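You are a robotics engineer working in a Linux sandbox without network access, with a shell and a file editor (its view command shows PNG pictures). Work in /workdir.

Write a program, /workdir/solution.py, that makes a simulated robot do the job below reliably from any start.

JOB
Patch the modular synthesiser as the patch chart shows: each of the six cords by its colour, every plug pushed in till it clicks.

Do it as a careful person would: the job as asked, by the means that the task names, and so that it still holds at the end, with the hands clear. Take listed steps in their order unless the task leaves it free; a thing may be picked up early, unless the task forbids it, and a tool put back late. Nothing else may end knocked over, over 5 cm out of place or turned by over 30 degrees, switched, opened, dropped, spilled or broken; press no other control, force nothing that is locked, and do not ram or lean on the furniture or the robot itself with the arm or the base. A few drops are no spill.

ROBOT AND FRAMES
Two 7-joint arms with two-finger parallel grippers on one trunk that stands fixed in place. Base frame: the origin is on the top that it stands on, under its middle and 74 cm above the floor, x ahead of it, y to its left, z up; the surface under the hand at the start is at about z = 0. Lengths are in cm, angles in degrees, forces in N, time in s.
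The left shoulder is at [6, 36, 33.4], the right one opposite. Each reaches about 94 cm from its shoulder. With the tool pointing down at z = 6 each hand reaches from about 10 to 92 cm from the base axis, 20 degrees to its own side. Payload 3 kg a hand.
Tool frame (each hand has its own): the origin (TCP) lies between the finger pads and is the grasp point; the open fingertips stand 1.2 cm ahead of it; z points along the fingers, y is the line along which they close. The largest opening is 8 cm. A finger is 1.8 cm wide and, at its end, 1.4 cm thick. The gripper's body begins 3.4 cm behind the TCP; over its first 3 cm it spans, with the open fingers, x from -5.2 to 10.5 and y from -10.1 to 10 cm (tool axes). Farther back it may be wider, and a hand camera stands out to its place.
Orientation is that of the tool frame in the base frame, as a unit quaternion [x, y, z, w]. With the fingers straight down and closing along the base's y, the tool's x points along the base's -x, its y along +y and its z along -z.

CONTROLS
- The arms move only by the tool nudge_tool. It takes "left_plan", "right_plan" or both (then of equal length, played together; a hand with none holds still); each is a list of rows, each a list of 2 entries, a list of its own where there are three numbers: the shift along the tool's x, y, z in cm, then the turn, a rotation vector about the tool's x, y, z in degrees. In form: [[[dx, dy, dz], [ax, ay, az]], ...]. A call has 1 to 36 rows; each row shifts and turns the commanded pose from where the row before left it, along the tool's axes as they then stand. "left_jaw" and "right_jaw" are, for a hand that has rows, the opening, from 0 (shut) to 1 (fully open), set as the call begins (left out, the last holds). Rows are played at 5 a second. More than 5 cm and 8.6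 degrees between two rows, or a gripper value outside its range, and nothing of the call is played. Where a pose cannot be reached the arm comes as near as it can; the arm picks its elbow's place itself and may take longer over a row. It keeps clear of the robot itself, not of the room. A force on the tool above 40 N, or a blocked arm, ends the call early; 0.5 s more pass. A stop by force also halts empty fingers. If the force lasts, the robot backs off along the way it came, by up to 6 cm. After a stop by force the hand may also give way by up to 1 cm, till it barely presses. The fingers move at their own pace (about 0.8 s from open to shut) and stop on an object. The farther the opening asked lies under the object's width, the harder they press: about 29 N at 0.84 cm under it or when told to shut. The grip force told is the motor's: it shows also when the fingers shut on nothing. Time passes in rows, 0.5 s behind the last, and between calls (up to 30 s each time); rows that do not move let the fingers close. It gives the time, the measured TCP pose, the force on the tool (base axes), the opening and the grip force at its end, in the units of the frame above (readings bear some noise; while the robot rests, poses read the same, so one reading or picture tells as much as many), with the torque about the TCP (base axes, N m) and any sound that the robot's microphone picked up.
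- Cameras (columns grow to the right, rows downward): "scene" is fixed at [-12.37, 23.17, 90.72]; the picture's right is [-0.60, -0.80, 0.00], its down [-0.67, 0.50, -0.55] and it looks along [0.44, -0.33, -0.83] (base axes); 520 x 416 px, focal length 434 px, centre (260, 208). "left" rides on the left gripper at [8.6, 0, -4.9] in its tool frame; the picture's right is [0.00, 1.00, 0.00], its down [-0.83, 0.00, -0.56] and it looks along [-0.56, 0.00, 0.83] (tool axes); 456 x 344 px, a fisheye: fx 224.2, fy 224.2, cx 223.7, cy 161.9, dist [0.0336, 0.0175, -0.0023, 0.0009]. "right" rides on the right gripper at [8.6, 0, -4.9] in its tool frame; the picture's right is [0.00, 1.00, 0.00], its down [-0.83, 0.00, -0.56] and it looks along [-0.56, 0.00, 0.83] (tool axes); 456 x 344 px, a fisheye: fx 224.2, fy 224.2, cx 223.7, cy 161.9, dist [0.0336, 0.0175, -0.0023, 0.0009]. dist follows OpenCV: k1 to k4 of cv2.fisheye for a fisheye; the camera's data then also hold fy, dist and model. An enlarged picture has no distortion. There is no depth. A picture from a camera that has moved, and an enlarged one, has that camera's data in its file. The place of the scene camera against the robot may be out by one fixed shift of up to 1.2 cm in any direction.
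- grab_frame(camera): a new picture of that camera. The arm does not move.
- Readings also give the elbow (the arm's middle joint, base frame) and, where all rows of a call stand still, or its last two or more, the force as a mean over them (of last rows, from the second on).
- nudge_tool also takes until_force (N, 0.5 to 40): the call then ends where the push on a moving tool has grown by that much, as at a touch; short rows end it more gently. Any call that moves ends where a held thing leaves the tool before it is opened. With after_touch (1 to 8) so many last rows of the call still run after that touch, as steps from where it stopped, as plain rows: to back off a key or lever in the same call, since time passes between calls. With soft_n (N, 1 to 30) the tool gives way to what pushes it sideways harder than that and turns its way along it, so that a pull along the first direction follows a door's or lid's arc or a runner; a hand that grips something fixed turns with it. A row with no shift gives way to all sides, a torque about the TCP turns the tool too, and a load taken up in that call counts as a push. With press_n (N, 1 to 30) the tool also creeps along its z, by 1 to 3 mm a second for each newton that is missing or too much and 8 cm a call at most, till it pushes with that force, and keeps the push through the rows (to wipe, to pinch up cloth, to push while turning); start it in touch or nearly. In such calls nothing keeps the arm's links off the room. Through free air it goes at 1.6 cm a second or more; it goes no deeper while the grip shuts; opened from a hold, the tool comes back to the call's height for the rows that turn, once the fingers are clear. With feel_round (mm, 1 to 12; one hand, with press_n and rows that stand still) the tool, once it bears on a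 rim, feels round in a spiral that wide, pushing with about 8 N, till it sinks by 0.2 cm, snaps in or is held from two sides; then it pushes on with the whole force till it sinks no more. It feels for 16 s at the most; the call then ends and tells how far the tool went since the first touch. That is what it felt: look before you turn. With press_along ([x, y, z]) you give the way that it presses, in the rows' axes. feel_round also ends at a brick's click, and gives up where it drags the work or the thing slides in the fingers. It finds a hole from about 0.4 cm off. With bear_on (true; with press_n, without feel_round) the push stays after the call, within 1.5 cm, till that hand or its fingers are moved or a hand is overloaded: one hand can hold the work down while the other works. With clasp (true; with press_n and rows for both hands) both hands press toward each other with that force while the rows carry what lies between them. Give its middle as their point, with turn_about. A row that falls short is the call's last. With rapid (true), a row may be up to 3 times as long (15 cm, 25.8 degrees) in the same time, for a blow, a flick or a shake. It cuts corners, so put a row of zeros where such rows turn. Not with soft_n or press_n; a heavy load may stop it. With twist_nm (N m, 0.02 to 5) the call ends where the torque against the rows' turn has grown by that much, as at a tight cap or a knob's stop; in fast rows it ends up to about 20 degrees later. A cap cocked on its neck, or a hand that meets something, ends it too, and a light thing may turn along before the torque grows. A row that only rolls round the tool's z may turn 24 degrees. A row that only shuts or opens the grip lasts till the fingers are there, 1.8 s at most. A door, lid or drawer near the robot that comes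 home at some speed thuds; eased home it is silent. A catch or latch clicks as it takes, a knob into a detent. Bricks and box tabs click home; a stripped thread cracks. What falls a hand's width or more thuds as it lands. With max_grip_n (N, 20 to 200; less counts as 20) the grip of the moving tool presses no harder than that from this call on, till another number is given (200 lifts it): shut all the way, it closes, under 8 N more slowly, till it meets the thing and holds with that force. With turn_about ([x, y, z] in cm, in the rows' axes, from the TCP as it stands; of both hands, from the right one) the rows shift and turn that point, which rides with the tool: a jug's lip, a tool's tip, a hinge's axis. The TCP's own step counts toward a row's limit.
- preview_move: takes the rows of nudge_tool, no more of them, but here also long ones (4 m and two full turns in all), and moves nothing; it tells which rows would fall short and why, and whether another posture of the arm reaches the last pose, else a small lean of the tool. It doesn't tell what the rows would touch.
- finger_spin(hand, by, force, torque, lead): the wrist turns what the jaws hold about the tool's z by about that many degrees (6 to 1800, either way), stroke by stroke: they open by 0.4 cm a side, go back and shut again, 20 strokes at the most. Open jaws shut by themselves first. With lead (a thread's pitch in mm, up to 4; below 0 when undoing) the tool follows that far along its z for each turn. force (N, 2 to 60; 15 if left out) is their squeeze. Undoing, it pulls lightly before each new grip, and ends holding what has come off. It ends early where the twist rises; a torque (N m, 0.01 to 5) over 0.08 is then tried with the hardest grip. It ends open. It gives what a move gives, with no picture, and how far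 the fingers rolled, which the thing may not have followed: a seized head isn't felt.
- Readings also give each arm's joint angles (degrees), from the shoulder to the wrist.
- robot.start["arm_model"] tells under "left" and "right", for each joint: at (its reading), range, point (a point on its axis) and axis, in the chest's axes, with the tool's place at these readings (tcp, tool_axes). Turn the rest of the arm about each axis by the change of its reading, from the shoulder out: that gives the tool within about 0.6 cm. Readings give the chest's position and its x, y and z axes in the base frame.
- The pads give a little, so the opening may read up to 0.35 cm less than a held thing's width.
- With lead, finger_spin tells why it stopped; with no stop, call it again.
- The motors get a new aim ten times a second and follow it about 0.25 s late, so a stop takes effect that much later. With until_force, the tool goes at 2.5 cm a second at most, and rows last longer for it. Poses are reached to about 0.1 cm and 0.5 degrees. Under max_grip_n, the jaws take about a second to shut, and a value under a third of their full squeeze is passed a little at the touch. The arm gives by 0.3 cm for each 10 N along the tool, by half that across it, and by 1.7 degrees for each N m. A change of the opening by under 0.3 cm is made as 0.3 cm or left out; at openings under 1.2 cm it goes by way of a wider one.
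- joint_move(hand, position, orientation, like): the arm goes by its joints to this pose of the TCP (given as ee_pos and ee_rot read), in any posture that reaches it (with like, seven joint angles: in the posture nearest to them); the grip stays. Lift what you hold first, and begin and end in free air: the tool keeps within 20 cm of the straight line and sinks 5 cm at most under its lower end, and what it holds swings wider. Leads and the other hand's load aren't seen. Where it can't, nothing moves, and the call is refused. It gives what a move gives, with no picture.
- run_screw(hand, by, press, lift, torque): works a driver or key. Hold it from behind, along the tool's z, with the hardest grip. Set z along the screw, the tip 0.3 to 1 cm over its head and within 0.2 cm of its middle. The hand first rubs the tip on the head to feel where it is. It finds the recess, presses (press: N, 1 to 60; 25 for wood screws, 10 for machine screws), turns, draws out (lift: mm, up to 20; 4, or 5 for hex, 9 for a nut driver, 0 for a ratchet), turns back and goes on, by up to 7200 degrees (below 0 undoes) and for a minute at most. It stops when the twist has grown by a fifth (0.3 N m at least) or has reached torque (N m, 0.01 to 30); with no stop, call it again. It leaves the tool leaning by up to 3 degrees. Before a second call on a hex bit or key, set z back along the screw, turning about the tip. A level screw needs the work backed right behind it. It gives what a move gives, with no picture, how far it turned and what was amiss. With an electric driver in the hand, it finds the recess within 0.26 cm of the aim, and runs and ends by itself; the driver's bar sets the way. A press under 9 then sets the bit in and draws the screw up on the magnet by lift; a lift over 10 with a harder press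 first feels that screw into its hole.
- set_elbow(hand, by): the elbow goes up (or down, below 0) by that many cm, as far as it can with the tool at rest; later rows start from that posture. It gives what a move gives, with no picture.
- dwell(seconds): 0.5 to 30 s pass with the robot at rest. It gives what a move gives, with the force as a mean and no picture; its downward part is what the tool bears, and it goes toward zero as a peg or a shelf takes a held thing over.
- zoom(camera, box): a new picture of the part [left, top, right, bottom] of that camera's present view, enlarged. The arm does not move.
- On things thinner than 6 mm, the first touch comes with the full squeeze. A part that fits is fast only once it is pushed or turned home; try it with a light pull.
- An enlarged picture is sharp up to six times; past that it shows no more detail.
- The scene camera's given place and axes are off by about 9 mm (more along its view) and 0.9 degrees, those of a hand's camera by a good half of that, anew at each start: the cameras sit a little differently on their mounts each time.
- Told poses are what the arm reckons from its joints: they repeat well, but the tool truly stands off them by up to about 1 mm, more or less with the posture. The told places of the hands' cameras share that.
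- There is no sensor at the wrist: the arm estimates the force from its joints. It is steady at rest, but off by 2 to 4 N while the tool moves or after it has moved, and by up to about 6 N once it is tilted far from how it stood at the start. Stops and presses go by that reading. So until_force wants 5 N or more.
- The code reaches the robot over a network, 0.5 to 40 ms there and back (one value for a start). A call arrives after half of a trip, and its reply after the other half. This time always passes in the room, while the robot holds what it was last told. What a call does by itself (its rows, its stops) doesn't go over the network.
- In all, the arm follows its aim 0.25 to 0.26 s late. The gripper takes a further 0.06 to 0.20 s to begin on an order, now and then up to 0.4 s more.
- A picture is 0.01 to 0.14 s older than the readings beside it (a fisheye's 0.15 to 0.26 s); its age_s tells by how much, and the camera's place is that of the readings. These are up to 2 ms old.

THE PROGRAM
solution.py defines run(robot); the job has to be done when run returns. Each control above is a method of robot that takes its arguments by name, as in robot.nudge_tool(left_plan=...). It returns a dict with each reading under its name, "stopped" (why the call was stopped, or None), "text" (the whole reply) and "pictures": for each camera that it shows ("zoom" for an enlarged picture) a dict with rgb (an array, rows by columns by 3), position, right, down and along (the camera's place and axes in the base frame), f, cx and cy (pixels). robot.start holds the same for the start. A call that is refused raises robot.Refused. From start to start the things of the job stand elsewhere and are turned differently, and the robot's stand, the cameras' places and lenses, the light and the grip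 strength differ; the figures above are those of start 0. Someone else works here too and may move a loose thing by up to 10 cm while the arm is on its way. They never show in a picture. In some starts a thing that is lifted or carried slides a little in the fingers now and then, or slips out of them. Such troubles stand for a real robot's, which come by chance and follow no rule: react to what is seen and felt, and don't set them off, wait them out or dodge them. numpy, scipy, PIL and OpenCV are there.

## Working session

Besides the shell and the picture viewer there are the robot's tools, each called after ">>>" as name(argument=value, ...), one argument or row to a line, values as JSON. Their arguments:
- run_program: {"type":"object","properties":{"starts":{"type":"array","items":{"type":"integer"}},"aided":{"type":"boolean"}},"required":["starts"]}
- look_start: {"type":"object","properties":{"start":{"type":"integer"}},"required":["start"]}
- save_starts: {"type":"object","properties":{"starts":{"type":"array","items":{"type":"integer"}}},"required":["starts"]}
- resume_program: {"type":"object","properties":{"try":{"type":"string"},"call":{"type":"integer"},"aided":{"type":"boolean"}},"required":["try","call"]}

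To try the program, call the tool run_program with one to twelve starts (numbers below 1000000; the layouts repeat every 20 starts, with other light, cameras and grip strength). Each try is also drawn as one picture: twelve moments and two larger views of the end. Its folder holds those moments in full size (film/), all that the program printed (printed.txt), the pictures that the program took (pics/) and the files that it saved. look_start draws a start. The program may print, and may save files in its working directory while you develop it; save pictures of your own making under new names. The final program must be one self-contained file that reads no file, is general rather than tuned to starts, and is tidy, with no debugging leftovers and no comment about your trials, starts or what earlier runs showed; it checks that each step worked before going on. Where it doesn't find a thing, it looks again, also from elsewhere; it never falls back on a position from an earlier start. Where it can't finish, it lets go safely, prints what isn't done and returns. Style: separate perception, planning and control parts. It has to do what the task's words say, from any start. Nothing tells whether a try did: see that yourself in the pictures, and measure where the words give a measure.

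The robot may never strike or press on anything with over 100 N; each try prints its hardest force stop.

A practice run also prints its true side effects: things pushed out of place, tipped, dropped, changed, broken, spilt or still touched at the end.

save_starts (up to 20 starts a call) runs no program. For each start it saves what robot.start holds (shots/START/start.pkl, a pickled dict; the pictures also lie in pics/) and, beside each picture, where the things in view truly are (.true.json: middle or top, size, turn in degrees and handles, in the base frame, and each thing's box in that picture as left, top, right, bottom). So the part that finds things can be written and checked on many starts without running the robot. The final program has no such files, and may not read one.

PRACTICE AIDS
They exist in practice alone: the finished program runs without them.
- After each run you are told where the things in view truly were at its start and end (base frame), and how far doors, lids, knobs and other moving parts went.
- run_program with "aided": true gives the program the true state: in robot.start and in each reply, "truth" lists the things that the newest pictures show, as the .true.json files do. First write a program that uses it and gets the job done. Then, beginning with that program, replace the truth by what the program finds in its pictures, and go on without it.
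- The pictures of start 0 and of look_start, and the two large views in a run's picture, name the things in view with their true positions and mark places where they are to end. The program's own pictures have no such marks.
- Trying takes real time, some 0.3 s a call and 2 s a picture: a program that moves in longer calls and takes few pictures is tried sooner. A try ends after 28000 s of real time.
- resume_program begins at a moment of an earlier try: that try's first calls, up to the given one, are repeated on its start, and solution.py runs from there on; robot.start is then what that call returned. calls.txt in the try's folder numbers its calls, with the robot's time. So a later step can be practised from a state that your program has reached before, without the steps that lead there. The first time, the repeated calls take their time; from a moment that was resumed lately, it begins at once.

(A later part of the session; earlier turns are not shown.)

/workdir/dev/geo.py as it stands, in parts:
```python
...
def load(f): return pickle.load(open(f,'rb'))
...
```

View /workdir/tmp/a.png

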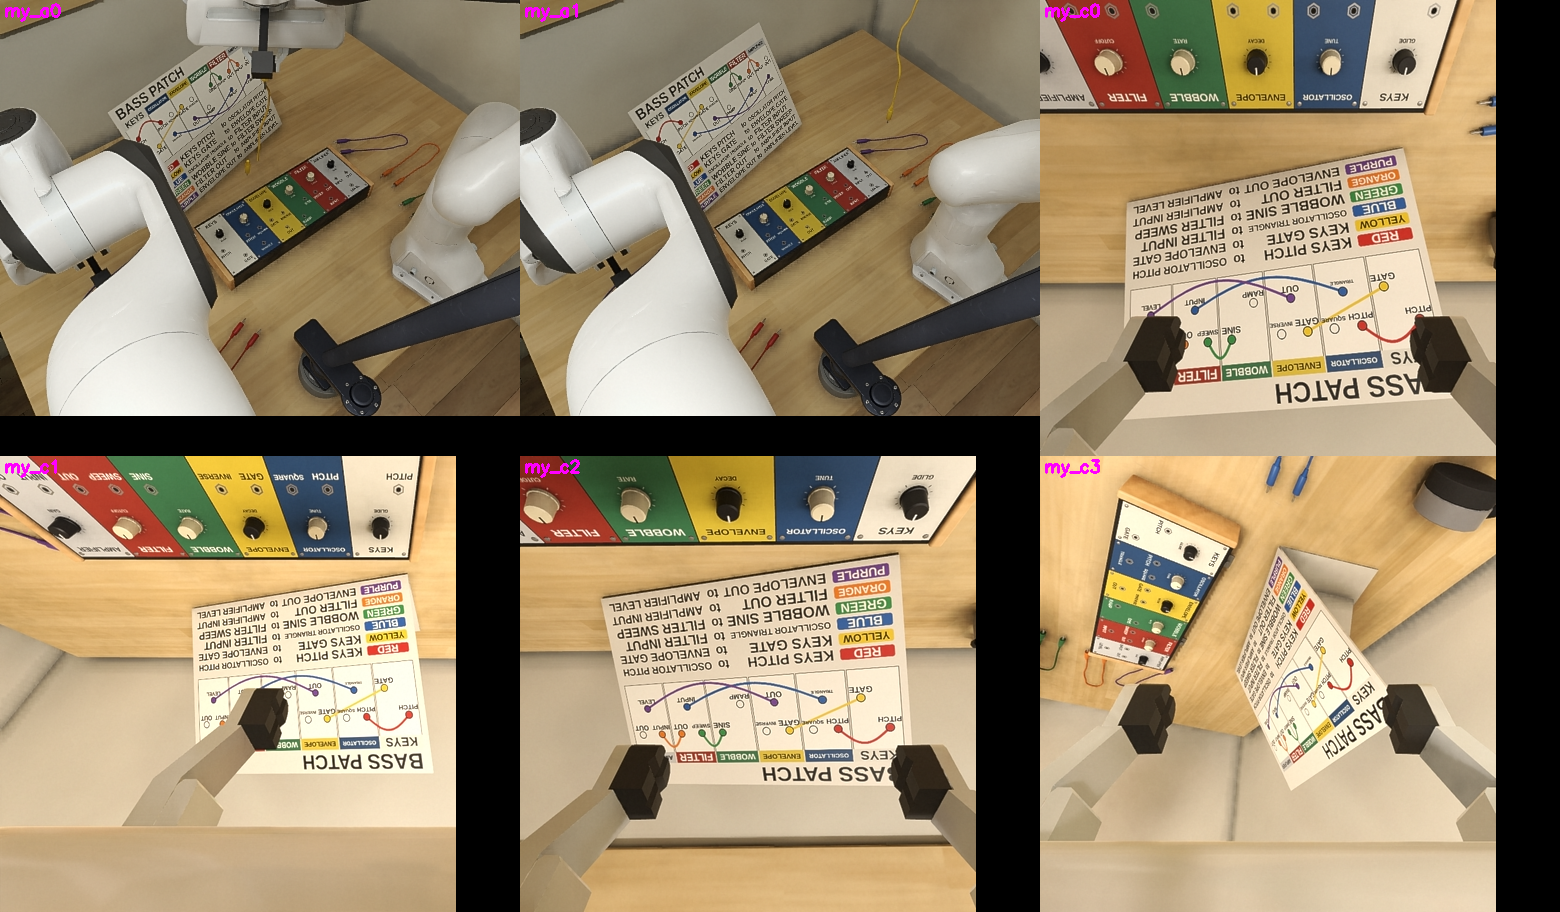

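```bash
cd /workdir && ls && ls dev runs && cat dev/lib.py dev/geo.py dev/kin.py
```

```text
dev
pics
runs
shots
solution.py
start0
tmp
dev:
ba.py
e1.py
e2.py
e3.py
e4.py
geo.py
k1.py
kin.py
lib.py
mont.py
pl.sh

runs:
002_start1
003_start0
004_start0
005_start0
006_start0
007_start0
008_start0
009_start0
010_start0
011_start0
012_start0
013_start0
import numpy as np, pickle, cv2, time
from scipy.spatial.transform import Rotation as Rot
LOG=open('log.txt','a')
def log(*a):
    print(*a,file=LOG,flush=True)
np.set_printoptions(precision=2,suppress=True,linewidth=200)
D=np.diag([-1.,1,-1])
def rx(a): return Rot.from_euler('x',a,degrees=True).as_matrix()
def ry(a): return Rot.from_euler('y',a,degrees=True).as_matrix()
def rz(a): return Rot.from_euler('z',a,degrees=True).as_matrix()
def V(*a): return np.array(a,float)
class Rig:
    def __init__(s,robot):
        s.robot=robot; s.r=robot.start; s.n=0
        s.cmd={h:s.pose(h) for h in('left','right')}
    def pose(s,h):
        return np.array(s.r[h+'_ee_pos']), Rot.from_quat(s.r[h+'_ee_rot']).as_matrix()
    def rows(s,h,p,R,step=3,astep=7,n=None):
        p0,R0=s.cmd[h]
        rv=Rot.from_matrix(R0.T@R).as_rotvec()
        n=n or int(max(1,np.ceil(np.linalg.norm(p-p0)/step),np.ceil(np.degrees(np.linalg.norm(rv))/astep)))
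        rows=[];Rc=R0
        for i in range(n):
            rows.append([list(Rc.T@(p-p0)/n),list(np.degrees(rv)/n)])
            Rc=Rc@Rot.from_rotvec(rv/n).as_matrix()
        return rows
    def go(s,h,p,R=None,jaw=None,step=3,astep=7,hold=0,**kw):
        p=np.array(p,float); R=s.cmd[h][1] if R is None else R
        rows=s.rows(h,p,R,step,astep)+[[[0,0,0],[0,0,0]]]*hold
        if jaw is not None: kw[h+'_jaw']=jaw/8
        for i in range(0,len(rows),36):
            s.r=s.robot.nudge_tool(**{h+'_plan':rows[i:i+36]},**kw)
            if s.r['stopped']: break
        s.cmd[h]=s.pose(h) if (s.r['stopped'] or 'press_n' in kw) else (p,R)
        s.rep(h,p,R)
        return s.r
    def rep(s,h,p,R):
        q,Q=s.pose(h)
        extra=[l for l in s.r['text'].split('\n') if not l.startswith(('left_','right_','chest','time_s','left joints','right joints'))]
        log(f"t={s.r['time_s']} {h} at {q} err {q-p} {np.degrees(Rot.from_matrix(Q@R.T).as_rotvec())} F {s.r[h+'_force']} w {s.r[h+'_width']} g {s.r[h+'_grip_force']} q {s.r[h+'_joint angles']} stop {s.r['stopped']} {extra}")
    def jm(s,h,p,R,**kw):
        s.r=s.robot.joint_move(hand=h,position=list(map(float,p)),orientation=list(Rot.from_matrix(R).as_quat()),**kw)
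        s.cmd[h]=(np.array(p,float),R); s.rep(h,np.array(p),R)
    def jaw(s,h,w,**kw):
        return s.go(h,s.cmd[h][0],jaw=w,**kw)
    def save(s,name,pic):
        pic=dict(pic); pic['poses']={h:s.pose(h) for h in('left','right')}; pic['widths']={h:s.r[h+'_width'] for h in('left','right')}
        pickle.dump(pic,open(name+'.pkl','wb')); cv2.imwrite('my_'+name+'.png',pic['rgb'][:,:,::-1])
        return pic
    def grab(s,cam,name):
        z=s.robot.grab_frame(camera=cam); s.truth=z.get('truth'); return s.save(name,z['pictures'][cam])
    def look(s,cam,point,half,name):
        """zoom centred on a base-frame point; half = half-width in px"""
        c=s.robot.start['pictures'][cam] if cam in s.robot.start['pictures'] else s.robot.grab_frame(camera=cam)['pictures'][cam]
        if cam=='scene':
            d=np.array(point)-c['position']; u=c['cx']+c['f']*(d@c['right'])/(d@c['along']); v=c['cy']+c['f']*(d@c['down'])/(d@c['along']); W,H=520,416; hy=half*0.8
        else:
            p,R=s.pose(cam); d=R.T@(np.array(point)-p)-V(8.6,0,-4.9)
            x,y,z=d[1],d@V(-.826,0,-.563),d@V(-.563,0,.826)
            r=np.hypot(x,y)+1e-9; t=np.arctan2(r,z); td=t*(1+.0336*t**2+.0175*t**4-.0023*t**6+.0009*t**8)
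            u=223.7+224.2*td*x/r; v=161.9+224.2*td*y/r; W,H=456,344; hy=half
        u=np.clip(u,half,W-half); v=np.clip(v,hy,H-hy)
        z=s.robot.zoom(camera=cam,box=[int(u-half),int(v-hy),int(u+half),int(v+hy)]); s.truth=z.get('truth')
        return s.save(name,z['pictures']['zoom'])
import numpy as np,cv2,pickle,glob
np.set_printoptions(precision=2,suppress=True,linewidth=200)
def load(f): return pickle.load(open(f,'rb'))
def axes(c): return np.array([c['right'],c['down'],c['along']])
def proj(c,P):
    d=(np.asarray(P,float)-c['position'])@axes(c).T
    if c.get('model')=='fisheye':
        r=np.hypot(d[...,0],d[...,1])+1e-9;t=np.arctan2(r,d[...,2]);k=c['dist']
        td=t*(1+k[0]*t**2+k[1]*t**4+k[2]*t**6+k[3]*t**8)
        return np.stack([c['cx']+c['f']*td*d[...,0]/r,c['cy']+c['fy']*td*d[...,1]/r],-1)
    z=np.where(d[...,2]>0.1,d[...,2],np.nan)
    return np.stack([c['cx']+c['f']*d[...,0]/z,c['cy']+c['f']*d[...,1]/z],-1)
def ray(c,uv):
    uv=np.asarray(uv,float)
    d=np.stack([(uv[...,0]-c['cx'])/c['f'],(uv[...,1]-c['cy'])/c['f'],np.ones(uv.shape[:-1])],-1)@axes(c)
    return d/np.linalg.norm(d,axis=-1,keepdims=True)
def ortho(c,x0,x1,y0,y1,z,res):
    X,Y=np.meshgrid(np.arange(x1,x0,-res),np.arange(y1,y0,-res),indexing='ij')
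    uv=np.nan_to_num(proj(c,np.stack([X,Y,np.full_like(X,z)],-1)),nan=-10).astype(np.float32)-0.5
    return cv2.remap(c['rgb'],uv[...,0],uv[...,1],cv2.INTER_LINEAR)
import numpy as np
from scipy.spatial.transform import Rotation as Rot
class Chain:
    def __init__(s,m,chest):
        s.at=np.radians(m['at']); s.lo,s.hi=np.radians(m['range']).T
        s.pt=np.array(m['point'])+chest; s.ax=np.array(m['axis'],float); s.ax/=np.linalg.norm(s.ax,axis=1)[:,None]
        s.tcp=np.array(m['tcp'])+chest; s.R=Rot.from_matrix(np.array(m['tool_axes']).T).as_matrix()
        s.K=np.array([np.cross(np.eye(3),a) for a in s.ax]); s.K2=s.K@s.K
    def fk(s,q):
        n=len(q); R=np.tile(np.eye(3),(n,1,1)); t=np.zeros((n,3)); P=np.empty((n,7,3)); A=np.empty((n,7,3))
        d=q-s.at; sn=np.sin(d); cs=1-np.cos(d)
        for j in range(7):
            P[:,j]=R@s.pt[j]+t; A[:,j]=R@s.ax[j]
            R=R@(np.eye(3)+sn[:,j,None,None]*s.K[j]+cs[:,j,None,None]*s.K2[j])
            t=P[:,j]-R@s.pt[j]
        return R@s.tcp+t,R@s.R,P,A
    def ik(s,p,R,q,iters=40,pull=1.):
        q=q.copy(); mid=(s.lo+s.hi)/2; half=(s.hi-s.lo)/2
        for it in range(iters):
            a,B,P,A=s.fk(q)
            e=np.c_[(p-a)/30,Rot.from_matrix(R@B.transpose(0,2,1)).as_rotvec()]
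            J=np.concatenate([np.cross(A,a[:,None]-P)/30,A],2).transpose(0,2,1)
            Ji=J.transpose(0,2,1)@np.linalg.inv(J@J.transpose(0,2,1)+1e-3*np.eye(6))
            g=-.15*q*np.array([0,0,1,0,0,0,0.])+1.5*(np.maximum(s.lo+.35-q,0)-np.maximum(q-s.hi+.35,0))*np.array([1,1,1,0,1,1,1.])
            g=g*pull*(it<iters-5)
            dq=(Ji@(e-(J@g[...,None])[...,0])[...,None])[...,0]+g
            q=np.clip(q+dq/np.maximum(1,np.abs(dq).max(1,keepdims=True)/.4),s.lo,s.hi)
        a,B,P,A=s.fk(q)
        err=np.linalg.norm(p-a,axis=1)+10*Rot.from_matrix(R@B.transpose(0,2,1)).magnitude()
        return q,err,P
```

```bash
cd /workdir && cat dev/e3.py dev/k1.py dev/mont.py dev/pl.sh; cat shots/0/pics/*scene*.true.json | head -c 3000; ls shots/0 shots/0/pics
```

```text
def run(robot):
    g=Rig(robot)
    g.go('left',[36,14,25],D)
    R=rz(91)@D
    g.go('left',[30.62,12.1,6],R,jaw=2.5)
    g.go('left',[30.62,12.1,1.4],R,step=1.5)
    g.jaw('left',0)
    g.go('left',[30.62,14,22],R)
    F=rz(120)@ry(-70)@D@rz(180); a=F[:,2]
    RA=np.stack([F[:,2],F[:,1],-F[:,0]],1)
    c=V(30,2,28)   # plug axis point under A's TCP
    g.go('left',[32,8,28],D)
    g.go('left',c-0.8*RA[:,2],RA,hold=1)
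    g.look('left',c,70,'a0')
    pB=c-2.45*a
    log(robot.preview_move(right_plan=g.rows('right',pB-6*a+3*F[:,0],F,n=1))['text'])
    g.go('right',[40,-25,32],D,jaw=4)
    g.go('right',pB-6*a+3*F[:,0],F,hold=1)
    g.look('right',c,90,'a1')
    g.look('scene',c,50,'a2')
    g.go('right',pB-3*a,F,step=1.5)
    g.go('right',pB,F,step=.7,jaw=2.5,hold=1)
    g.look('left',c,70,'a3')
    g.look('scene',c,40,'a4')
    g.jaw('right',0)
    g.look('left',c,70,'a5')
    g.jaw('left',3)
    g.go('left',c-9*RA[:,2]+2*a,RA,step=1.5)
    g.look('right',c,70,'a6')
    g.look('left',c,70,'a7')
    g.go('left',[32,25,30],D)
    g.go('right',[32.35,-11.9,22],D)
    g.go('right',[32.35,-11.9,9.6],D,hold=1)
    g.look('right',[32.35,-11.9,6.5],50,'a8')
    g.look('scene',[32.35,-11.9,6.5],50,'a9')
    g.grab('scene','b0')
from kin import *
import pickle,time
np.set_printoptions(precision=1,suppress=True,linewidth=200)
st=pickle.load(open('../shots/0/start.pkl','rb'))
CH={h:Chain(st['arm_model'][h],np.array(st['chest position'])) for h in('left','right')}
D=np.diag([-1.,1,-1])
def seed(h,p,R):
    sg=1 if h=='left' else -1
    az=np.arctan2(p[:,1]-36*sg,p[:,0]-6); yaw=np.arctan2(R[:,1,1]*0-R[:,0,1],R[:,1,1])
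    q=np.tile(np.radians([0,-10,0,140,0,50,0.]),(len(p),1)); q[:,0]=-sg*az
    q7=sg*(yaw-az); q[:,6]=np.clip((q7+np.radians(225))%(2*np.pi)-np.radians(225),CH[h].lo[6],CH[h].hi[6]); return q
def solve(h,p,R):
    q,e,P=CH[h].ik(p,R,seed(h,p,R))
    m=np.degrees(np.minimum(q-CH[h].lo,CH[h].hi-q)); m[:,3]*=2
    return q,e,P,np.where(e<.1,m.min(1),-1)
if __name__=='__main__':
    c=CH['right']; print(c.fk(np.radians([[4.6,-18.7,26.1,152.8,23.6,77.1,15.2]]))[0])
    for tilt in (0,20,-20):
        r=np.arange(10,40,2.); p=np.c_[6+r,-36+0*r,1.4+0*r]; R=np.tile(Rot.from_euler('y',tilt,degrees=True).as_matrix()@D,(len(r),1,1))
        q,e,P,m=solve('right',p,R); print(tilt,r[e<.1].min(),np.degrees(q[e<.1][0]))
    # handover: A=left,B=right
    import itertools
    for pos in ([33,-12,22],[33,0,22],[33,12,22],[38,-12,24]):
        G=list(itertools.product(range(0,91,15),range(-180,180,30),range(-180,180,30)))
        a=np.array([[np.sin(np.radians(t))*np.cos(np.radians(z)),np.sin(np.radians(t))*np.sin(np.radians(z)),-np.cos(np.radians(t))] for t,z,r in G])
        F=np.array([Rot.from_euler('ZYZ',[z,-t,0],degrees=True).as_matrix()@D@Rot.from_euler('z',r,degrees=True).as_matrix() for t,z,r in G])
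        assert np.allclose(F[:,:,2],a,atol=1e-6)
        p=np.tile(np.array(pos,float),(len(G),1))
        RB=F; RA=np.stack([F[:,:,2],F[:,:,1],-F[:,:,0]],2)
        t=time.time();qb,eb,Pb,mb=solve('right',p-2.5*a,RB); qa,ea,Pa,ma=solve('left',p,RA)
        mb=np.where((Pb[:,4,2]>18)&(Pb[:,4,0]<48),mb,-1); ma=np.where((Pa[:,4,2]>18)&(Pa[:,4,0]<48),ma,-1)
        print(pos,time.time()-t)
        ma=ma.reshape(-1,12);mb=mb.reshape(-1,12);sc=np.minimum(ma.max(1),mb.max(1))
        for i in np.argsort(-sc)[:7]: print(G[i*12][:2],'A',ma[i].astype(int),'B',mb[i].astype(int))
import sys,cv2,glob,numpy as np
def mont(files,out,cols=3,W=520,H=456):
    ims=[]
    for f in files:
        i=cv2.imread(f) if isinstance(f,str) else f
        k=min(W/i.shape[1],H/i.shape[0])
        if k<1: i=cv2.resize(i,None,fx=k,fy=k,interpolation=cv2.INTER_AREA)
        o=np.zeros((H,W,3),np.uint8);o[:i.shape[0],:i.shape[1]]=i[:H,:W]
        if isinstance(f,str): cv2.putText(o,f.split('/')[-1][:-4],(4,16),0,.55,(255,0,255),2)
        ims.append(o)
    while len(ims)%cols: ims.append(np.zeros((H,W,3),np.uint8))
    cv2.imwrite(out,np.vstack([np.hstack(ims[i:i+cols]) for i in range(0,len(ims),cols)]))
if __name__=='__main__':
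    cols=int(sys.argv[1]); W=min(520,1600//cols)
    mont(sys.argv[2:],'/workdir/tmp/a.png',cols,W,int(W*456/520))
d=$(ls -d /workdir/runs/* | tail -1); echo $d; grep -A1 -E "PROBE|PUSH" $d/log.txt | grep -v '^--' | paste - - | sed -E 's/ q \[[^]]*\]//; s/t=[0-9.]+ (right|left) at//; s/\] \[[^]]*\] F/] F/; s/stop None//; s/ g [0-9.]+//' | cut -c1-260
{"time_s": 0.0, "things": [{"name": "red patch cord", "centre": [12.3, 18.1, 0.2], "corners": [[12.8, 9.5, 0.6], [16.6, 10.7, 0.6], [11.7, 25.1, 0.2], [8.9, 24.3, 0.2]], "top_z": 0.6, "box": [186, 337, 247, 414]}, {"name": "red patch plug", "centre": [13.5, 7.2, 0.6], "size": [1.2, 1.2, 5.2], "yaw": -163.0, "tilt": 90, "foot_top_z": [0.0, 1.2], "box": [245, 329, 261, 350]}, {"name": "red patch plug", "centre": [17.3, 8.4, 0.6], "size": [1.2, 1.2, 5.2], "yaw": -163.0, "tilt": 90, "foot_top_z": [0.0, 1.2], "box": [230, 318, 246, 339]}, {"name": "yellow patch cord", "centre": [28.3, 24.0, 0.2], "corners": [[26.6, 15.6, 0.6], [30.5, 15.6, 0.6], [29.6, 30.9, 0.2], [26.4, 30.6, 0.2]], "top_z": 0.6, "box": [114, 300, 186, 359]}, {"name": "yellow patch plug", "centre": [26.6, 13.2, 0.6], "size": [1.2, 1.2, 5.2], "yaw": 1.0, "tilt": 90, "foot_top_z": [0.0, 1.2], "box": [185, 300, 206, 316]}, {"name": "yellow patch plug", "centre": [30.6, 13.2, 0.6], "size": [1.2, 1.2, 5.2], "yaw": 1.0, "tilt": 90, "foot_top_z": [0.0, 1.2], "box": [175, 287, 196, 302]}, {"name": "blue patch cord", "centre": [42.5, 25.3, 0.2], "corners": [[41.9, 16.7, 0.6], [45.8, 17.3, 0.6], [42.5, 32.5, 0.2], [40.0, 31.9, 0.2]], "top_z": 0.6, "box": [82, 255, 147, 312]}, {"name": "blue patch plug", "centre": [42.3, 14.3, 0.6], "size": [1.2, 1.2, 5.2], "yaw": -171.0, "tilt": 90, "foot_top_z": [0.0, 1.2], "box": [146, 252, 164, 267]}, {"name": "blue patch plug", "centre":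 [46.2, 14.9, 0.6], "size": [1.2, 1.2, 5.2], "yaw": 9.0, "tilt": 90, "foot_top_z": [0.0, 1.2], "box": [135, 241, 154, 256]}, {"name": "green patch plug", "centre": [18.1, -44.4, 0.6], "size": [1.2, 1.2, 5.2], "yaw": 172.0, "tilt": 90, "foot_top_z": [0.0, 1.2], "box": [399, 197, 416, 206]}, {"name": "orange patch cord", "centre": [26.2, -58.0, 0.2], "corners": [[25.2, -65.3, 0.2], [28.0, -64.9, 0.2], [27.9, -49.5, 0.6], [23.9, -49.6, 0.6]], "top_z": 0.6, "box": [393, 143, 436, 178]}, {"name": "orange patch plug", "centre": [23.8, -47.2, 0.6], "size": [1.2, 1.2, 5.2], "yaw": 2.0, "tilt": 90, "foot_top_z": [0.0, 1.2], "box": [391, 177, 405, 188]}, {"name": "orange patch plug", "centre": [27.8, -47.1, 0.6], "size": [1.2, 1.2, 5.2], "yaw": 2.0, "tilt": 90, "foot_top_z": [0.0, 1.2], "box": [380, 168, 394, 178]}, {"name": "purple patch cord", "centre": [36.6, -54.1, 0.2], "corners": [[34.7, -61.0, 0.2], [42.3, -47.5, 0.6], [38.8, -45.7, 0.6], [32.1, -59.9, 0.2]], "top_z": 0.6, "box": [351, 134, 408, 151]}, {"name": "purple patch plug", "centre": [39.9, -43.6, 0.6], "size": [1.2, 1.2, 5.2], "yaw": -28.0, "tilt": 90, "foot_top_z": [0.0, 1.2], "box": [339, 149, 355, 154]}, {"name": "purple patch plug", "centre": [43.4, -45.4, 0.6], "size": [1.2, 1.2, 5.2], "yaw": -28.0, "tilt": 90, "foot_top_z": [0.0, 1.2], "box": [332, 139, 351, 144]}]}shots/0:
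pics
start.pkl

shots/0/pics:
000_left.json
000_left.png
000_left.true.json
000_right.json
000_right.png
000_right.true.json
000_scene.json
000_scene.png
000_scene.true.json
```

```bash
cd /workdir && python3 dev/mont.py 3 shots/{0,1,2,3,4,5,6,7,8}/pics/000_scene.png && cp tmp/a.png tmp/b.png && python3 dev/mont.py 3 shots/{9,10,11,12,13,14,15,16,17}/pics/000_scene.png; cat dev/ba.py; python3 -c "
import pickle
s=pickle.load(open('shots/0/start.pkl','rb'))
print(s['arm_model']); print({k:v for k,v in s['pictures']['left'].items() if k!='rgb'}); print({k:v for k,v in s['pictures']['scene'].items() if k!='rgb'})"; python3 -c "import cv2,scipy,numpy;print(cv2.__version__,scipy.__version__,numpy.__version__)"; python3 --version
```

```text
from geo import *
from scipy.optimize import least_squares
from scipy.spatial.transform import Rotation as Rot
d='../runs/005_start0/'
C={f.split('/')[-1][:-4]:load(f) for f in sorted(glob.glob(d+'p*_*.pkl'))}
sift=cv2.SIFT_create(600); Z=5.3; res=.03; x1,y1=41,6
F={}
for k,c in C.items():
    o=ortho(c,24,x1,-40,y1,Z,res)
    kp,de=sift.detectAndCompute(cv2.cvtColor(o,cv2.COLOR_RGB2GRAY),cv2.erode((o.sum(2)>0).astype(np.uint8),np.ones((15,15))))
    P=np.array([[x1-q.pt[1]*res,y1-q.pt[0]*res,Z] for q in kp]); F[k]=(P,de,ray(c,proj(c,P)))
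M=[];ks=list(C)
for i,a in enumerate(ks):
    for b in ks[i+1:]:
        if a[1]==b[1]: continue
        for m in cv2.BFMatcher(crossCheck=True).match(F[a][1],F[b][1]):
            if m.distance<170 and np.linalg.norm(F[a][0][m.queryIdx]-F[b][0][m.trainIdx])<1.5 and 26<F[a][0][m.queryIdx][0]<34: M.append((ks.index(a),ks.index(b),F[a][2][m.queryIdx],F[b][2][m.trainIdx]))
print(len(M))
ia=np.array([m[0] for m in M]);ib=np.array([m[1] for m in M]);ra=np.array([m[2] for m in M]);rb=np.array([m[3] for m in M])
AX=np.array([axes(C[k]) for k in ks]);PO=np.array([C[k]['position'] for k in ks])
def hit(x,i,r):
    A=AX[i]; o=PO[i]+np.einsum('nij,i->nj',A,x[:3]); dl=np.einsum('nij,nj->ni',A,r)@Rot.from_rotvec(np.radians(x[3:6])).as_matrix().T
    r=np.einsum('nij,ni->nj',A,dl); return o+r*((x[6]-o[:,2])/r[:,2])[:,None]
def f(x): return np.r_[(hit(x,ia,ra)-hit(x,ib,rb))[:,:2].ravel(),x[:6]*.05]
s=least_squares(f,[0,0,0,0,0,0,Z],loss='cauchy',f_scale=.05);x=s.x
print(x.round(3),np.median(abs(s.fun)),np.percentile(abs(s.fun),80))
def fix(c):
    c=dict(c);A=axes(c);c['position']=c['position']+x[:3]@A;B=Rot.from_rotvec(np.radians(x[3:6])).as_matrix().T@A;c['right'],c['down'],c['along']=B;return c
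st=[]
for k in ks:
    if k[1] in '01237':
        o=ortho(fix(C[k]),23,43,-42,9,x[6],res).astype(np.float32); o[o.sum(2)==0]=np.nan; st.append(o)
o=np.nan_to_num(np.nanmedian(st,0)).astype(np.uint8); cv2.imwrite('../tmp/panel.png',o[:,:,::-1])
{'left': {'at': [25.39, 3.12, 4.88, 113.81, -0.29, 63.06, 30.38], 'range': [[-164.0, 164.0], [-99.0, 99.0], [-164.0, 164.0], [6.0, 174.0], [-164.0, 164.0], [-33.0, 179.0], [-209.0, 119.0]], 'point': [[6.0, 36.0, 0.0], [6.0, 36.0, 0.0], [7.55, 35.26, 31.56], [14.67, 31.11, 31.11], [47.44, 11.92, 21.08], [47.44, 11.92, 21.08], [55.03, 7.47, 10.38]], 'axis': [[0.0, 0.0, -1.0], [0.4288, 0.9034, 0.0], [-0.0492, 0.0234, -0.9985], [0.5041, 0.8636, -0.0046], [-0.769, 0.4513, 0.4527], [0.5061, 0.8625, -0.0001], [-0.0002, 0.0002, 1.0]], 'slides': [False, False, False, False, False, False, False], 'tcp': [55.04, 7.47, 0.38], 'tool_axes': [[-1.0, 0.0004, -0.0002], [0.0004, 1.0, -0.0002], [0.0002, -0.0002, -1.0]]}, 'right': {'at': [-11.85, -11.5, 0.46, 142.76, 0.13, 48.71, -11.5], 'range': [[-164.0, 164.0], [-99.0, 99.0], [-164.0, 164.0], [6.0, 174.0], [-164.0, 164.0], [-33.0, 179.0], [-209.0, 119.0]], 'point': [[6.0, -36.0, 0.0], [6.0, -36.0, 0.0], [-0.17, -34.71, 30.97], [7.76, -36.3, 32.61], [41.38, -43.11, 13.49], [41.38, -43.11, 13.49], [50.01, -44.86, 2.8]], 'axis': [[0.0, 0.0, 1.0], [0.2053, 0.9787, 0.0], [-0.1952, 0.0409, 0.9799], [0.1976, 0.9803, -0.0016], [0.7367, -0.1496, -0.6595], [0.1991, 0.98, 0.0001], [0.0005, 0.0, -1.0]], 'slides': [False, False, False, False, False, False, False], 'tcp': [50.02, -44.86, -7.2], 'tool_axes': [[-1.0, -0.0004, -0.0005], [-0.0004, 1.0, 0.0], [0.0005, 0.0, -1.0]]}}
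{'position': array([46.44,  7.41, 38.63]), 'right': array([ 1.3e-03,  1.0e+00, -1.0e-04]), 'down': array([ 0.8263, -0.001 ,  0.5632]), 'along': array([ 5.632e-01, -8.000e-04, -8.263e-01]), 'f': 224.2, 'cx': 223.7, 'cy': 161.9, 'fy': 224.2, 'dist': array([ 0.0336,  0.0175, -0.0023,  0.0009]), 'model': 'fisheye', 'age_s': 0.172}
{'position': array([-12.37,  23.17,  90.72]), 'right': array([-0.5955, -0.8033,  0.    ]), 'down': array([-0.6705,  0.4971, -0.5508]), 'along': array([ 0.4424, -0.328 , -0.8347]), 'f': 434.3, 'cx': 260.0, 'cy': 208.0, 'age_s': 0.09}
4.12.0 1.16.1 2.3.5
Python 3.13.15
```

View /workdir/tmp/b.png

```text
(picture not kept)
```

View /workdir/tmp/panel.png

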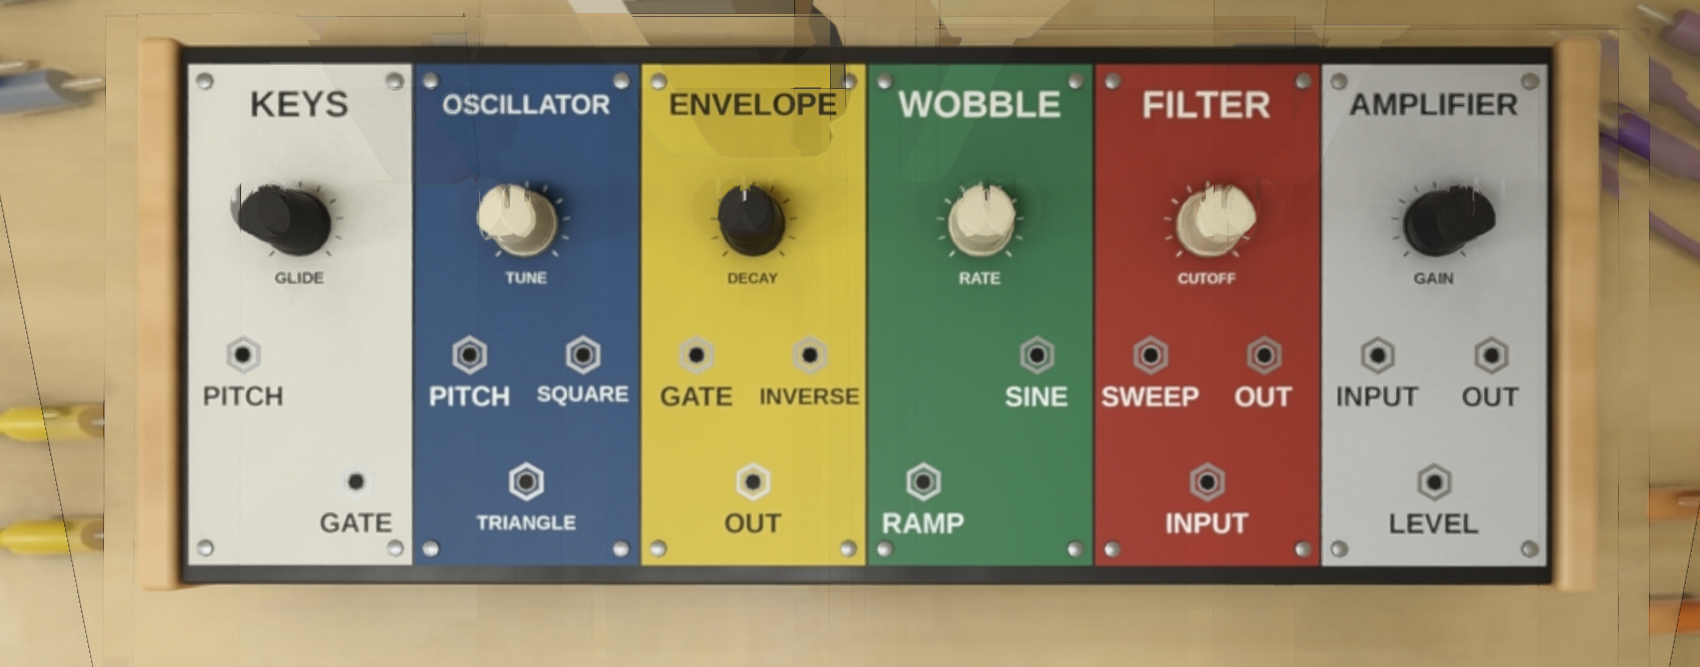

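```bash
cd /workdir && ls runs/004_start0 runs/008_start0 | tr '\n' ' '; python3 dev/mont.py 3 runs/006_start0/my_a{0,1,3,5,6,7,8}.png runs/008_start0/my_*.png; cat runs/013_start0/log.txt | cut -c1-260 | tail -12; python3 - <<'E'
import json,glob,numpy as np
for s in range(20):
    T={}
    for f in glob.glob(f'/workdir/shots/{s}/pics/*.true.json'):
        for t in json.load(open(f))['things']:
            if 'patch' not in t['name'] and 'knob' not in t['name']: T[t['name']]={k:v for k,v in t.items() if k not in('name','box')}
    print(s,T)
E
```

```text
runs/004_start0: a0.pkl a1.pkl a2.pkl a3.pkl a4.pkl a5.pkl a6.pkl a7.pkl a8.pkl calls.txt film film.png log.txt my_a0.png my_a1.png my_a2.png my_a3.png my_a4.png my_a5.png my_a6.png my_a7.png my_a8.png pics printed.txt solution.py  runs/008_start0: a0.pkl a1.pkl a2.pkl a3.pkl a4.pkl a5.pkl calls.txt film film.png log.txt my_a0.png my_a1.png my_a2.png my_a3.png my_a4.png my_a5.png pics printed.txt solution.py {'centre': [33.8, -34.2, 21.3], 'yaw': 118.0, 'tilt': 12, 'foot_top_z': [18.6, 24.0]}
{'centre': [35.0, -45.2, 50.6], 'yaw': -86.0, 'tilt': 21, 'foot_top_z': [47.9, 53.2]}
{'centre': [33.7, -38.4, 20.6], 'yaw': 122.0, 'tilt': 4, 'foot_top_z': [17.9, 23.2]}
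{'centre': [35.0, -45.2, 50.6], 'yaw': -86.0, 'tilt': 21, 'foot_top_z': [47.9, 53.2]}
{'centre': [33.7, -40.2, 20.4], 'yaw': 124.0, 'tilt': 1, 'foot_top_z': [17.8, 23.0]}
{'centre': [35.0, -45.2, 50.6], 'yaw': -86.0, 'tilt': 21, 'foot_top_z': [47.9, 53.2]}
{'centre': [33.7, -40.9, 20.4], 'yaw': 125.0, 'tilt': 2, 'foot_top_z': [17.7, 23.0]}
{'centre': [35.0, -45.2, 50.6], 'yaw': -86.0, 'tilt': 21, 'foot_top_z': [47.9, 53.2]}
t=116.2 left at [ 35.99 -10.06  32.05] err [-0.01 -0.06  0.05] [0.11 0.29 0.01] F [-0.1, -3.1, 0.6] w 8.01 g 0.1 q [-30.7, -29.6, 83.5, 123.4, 24.5, 55.3, 40.4] stop None []
t=117.7 left at [29.98 -0.03 26.03] err [-0.02 -0.03  0.03] [-0.11 -0.15 -0.02] F [-0.2, -1.9, -0.7] w 8.01 g 0.0 q [-4.1, -42.3, 68.4, 151.6, 33.8, 40.6, 36.7] stop None []
t=119.4 left at [30.04 -9.99 24.01] err [0.04 0.01 0.01] [ 0.36 -0.02 -0.01] F [-1.9, -1.2, 0.3] w 8.01 g 0.0 q [-20.2, -44.3, 90.8, 140.2, 21.4, 30.1, 57.3] stop None []
t=122.4 left at [39.97 20.03 35.95] err [-0.03  0.03 -0.05] [-0.23 -0.07  0.02] F [0.6, -1.4, -1.4] w 8.01 g 0.0 q [14.8, -37.4, 7.1, 151.4, 12.7, 58.4, -45.2] stop None []
0 {}
1 {}
2 {}
3 {}
4 {}
5 {}
6 {}
7 {}
8 {}
9 {}
10 {}
11 {}
12 {}
13 {}
14 {}
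15 {}
16 {}
17 {}
18 {}
19 {}
```

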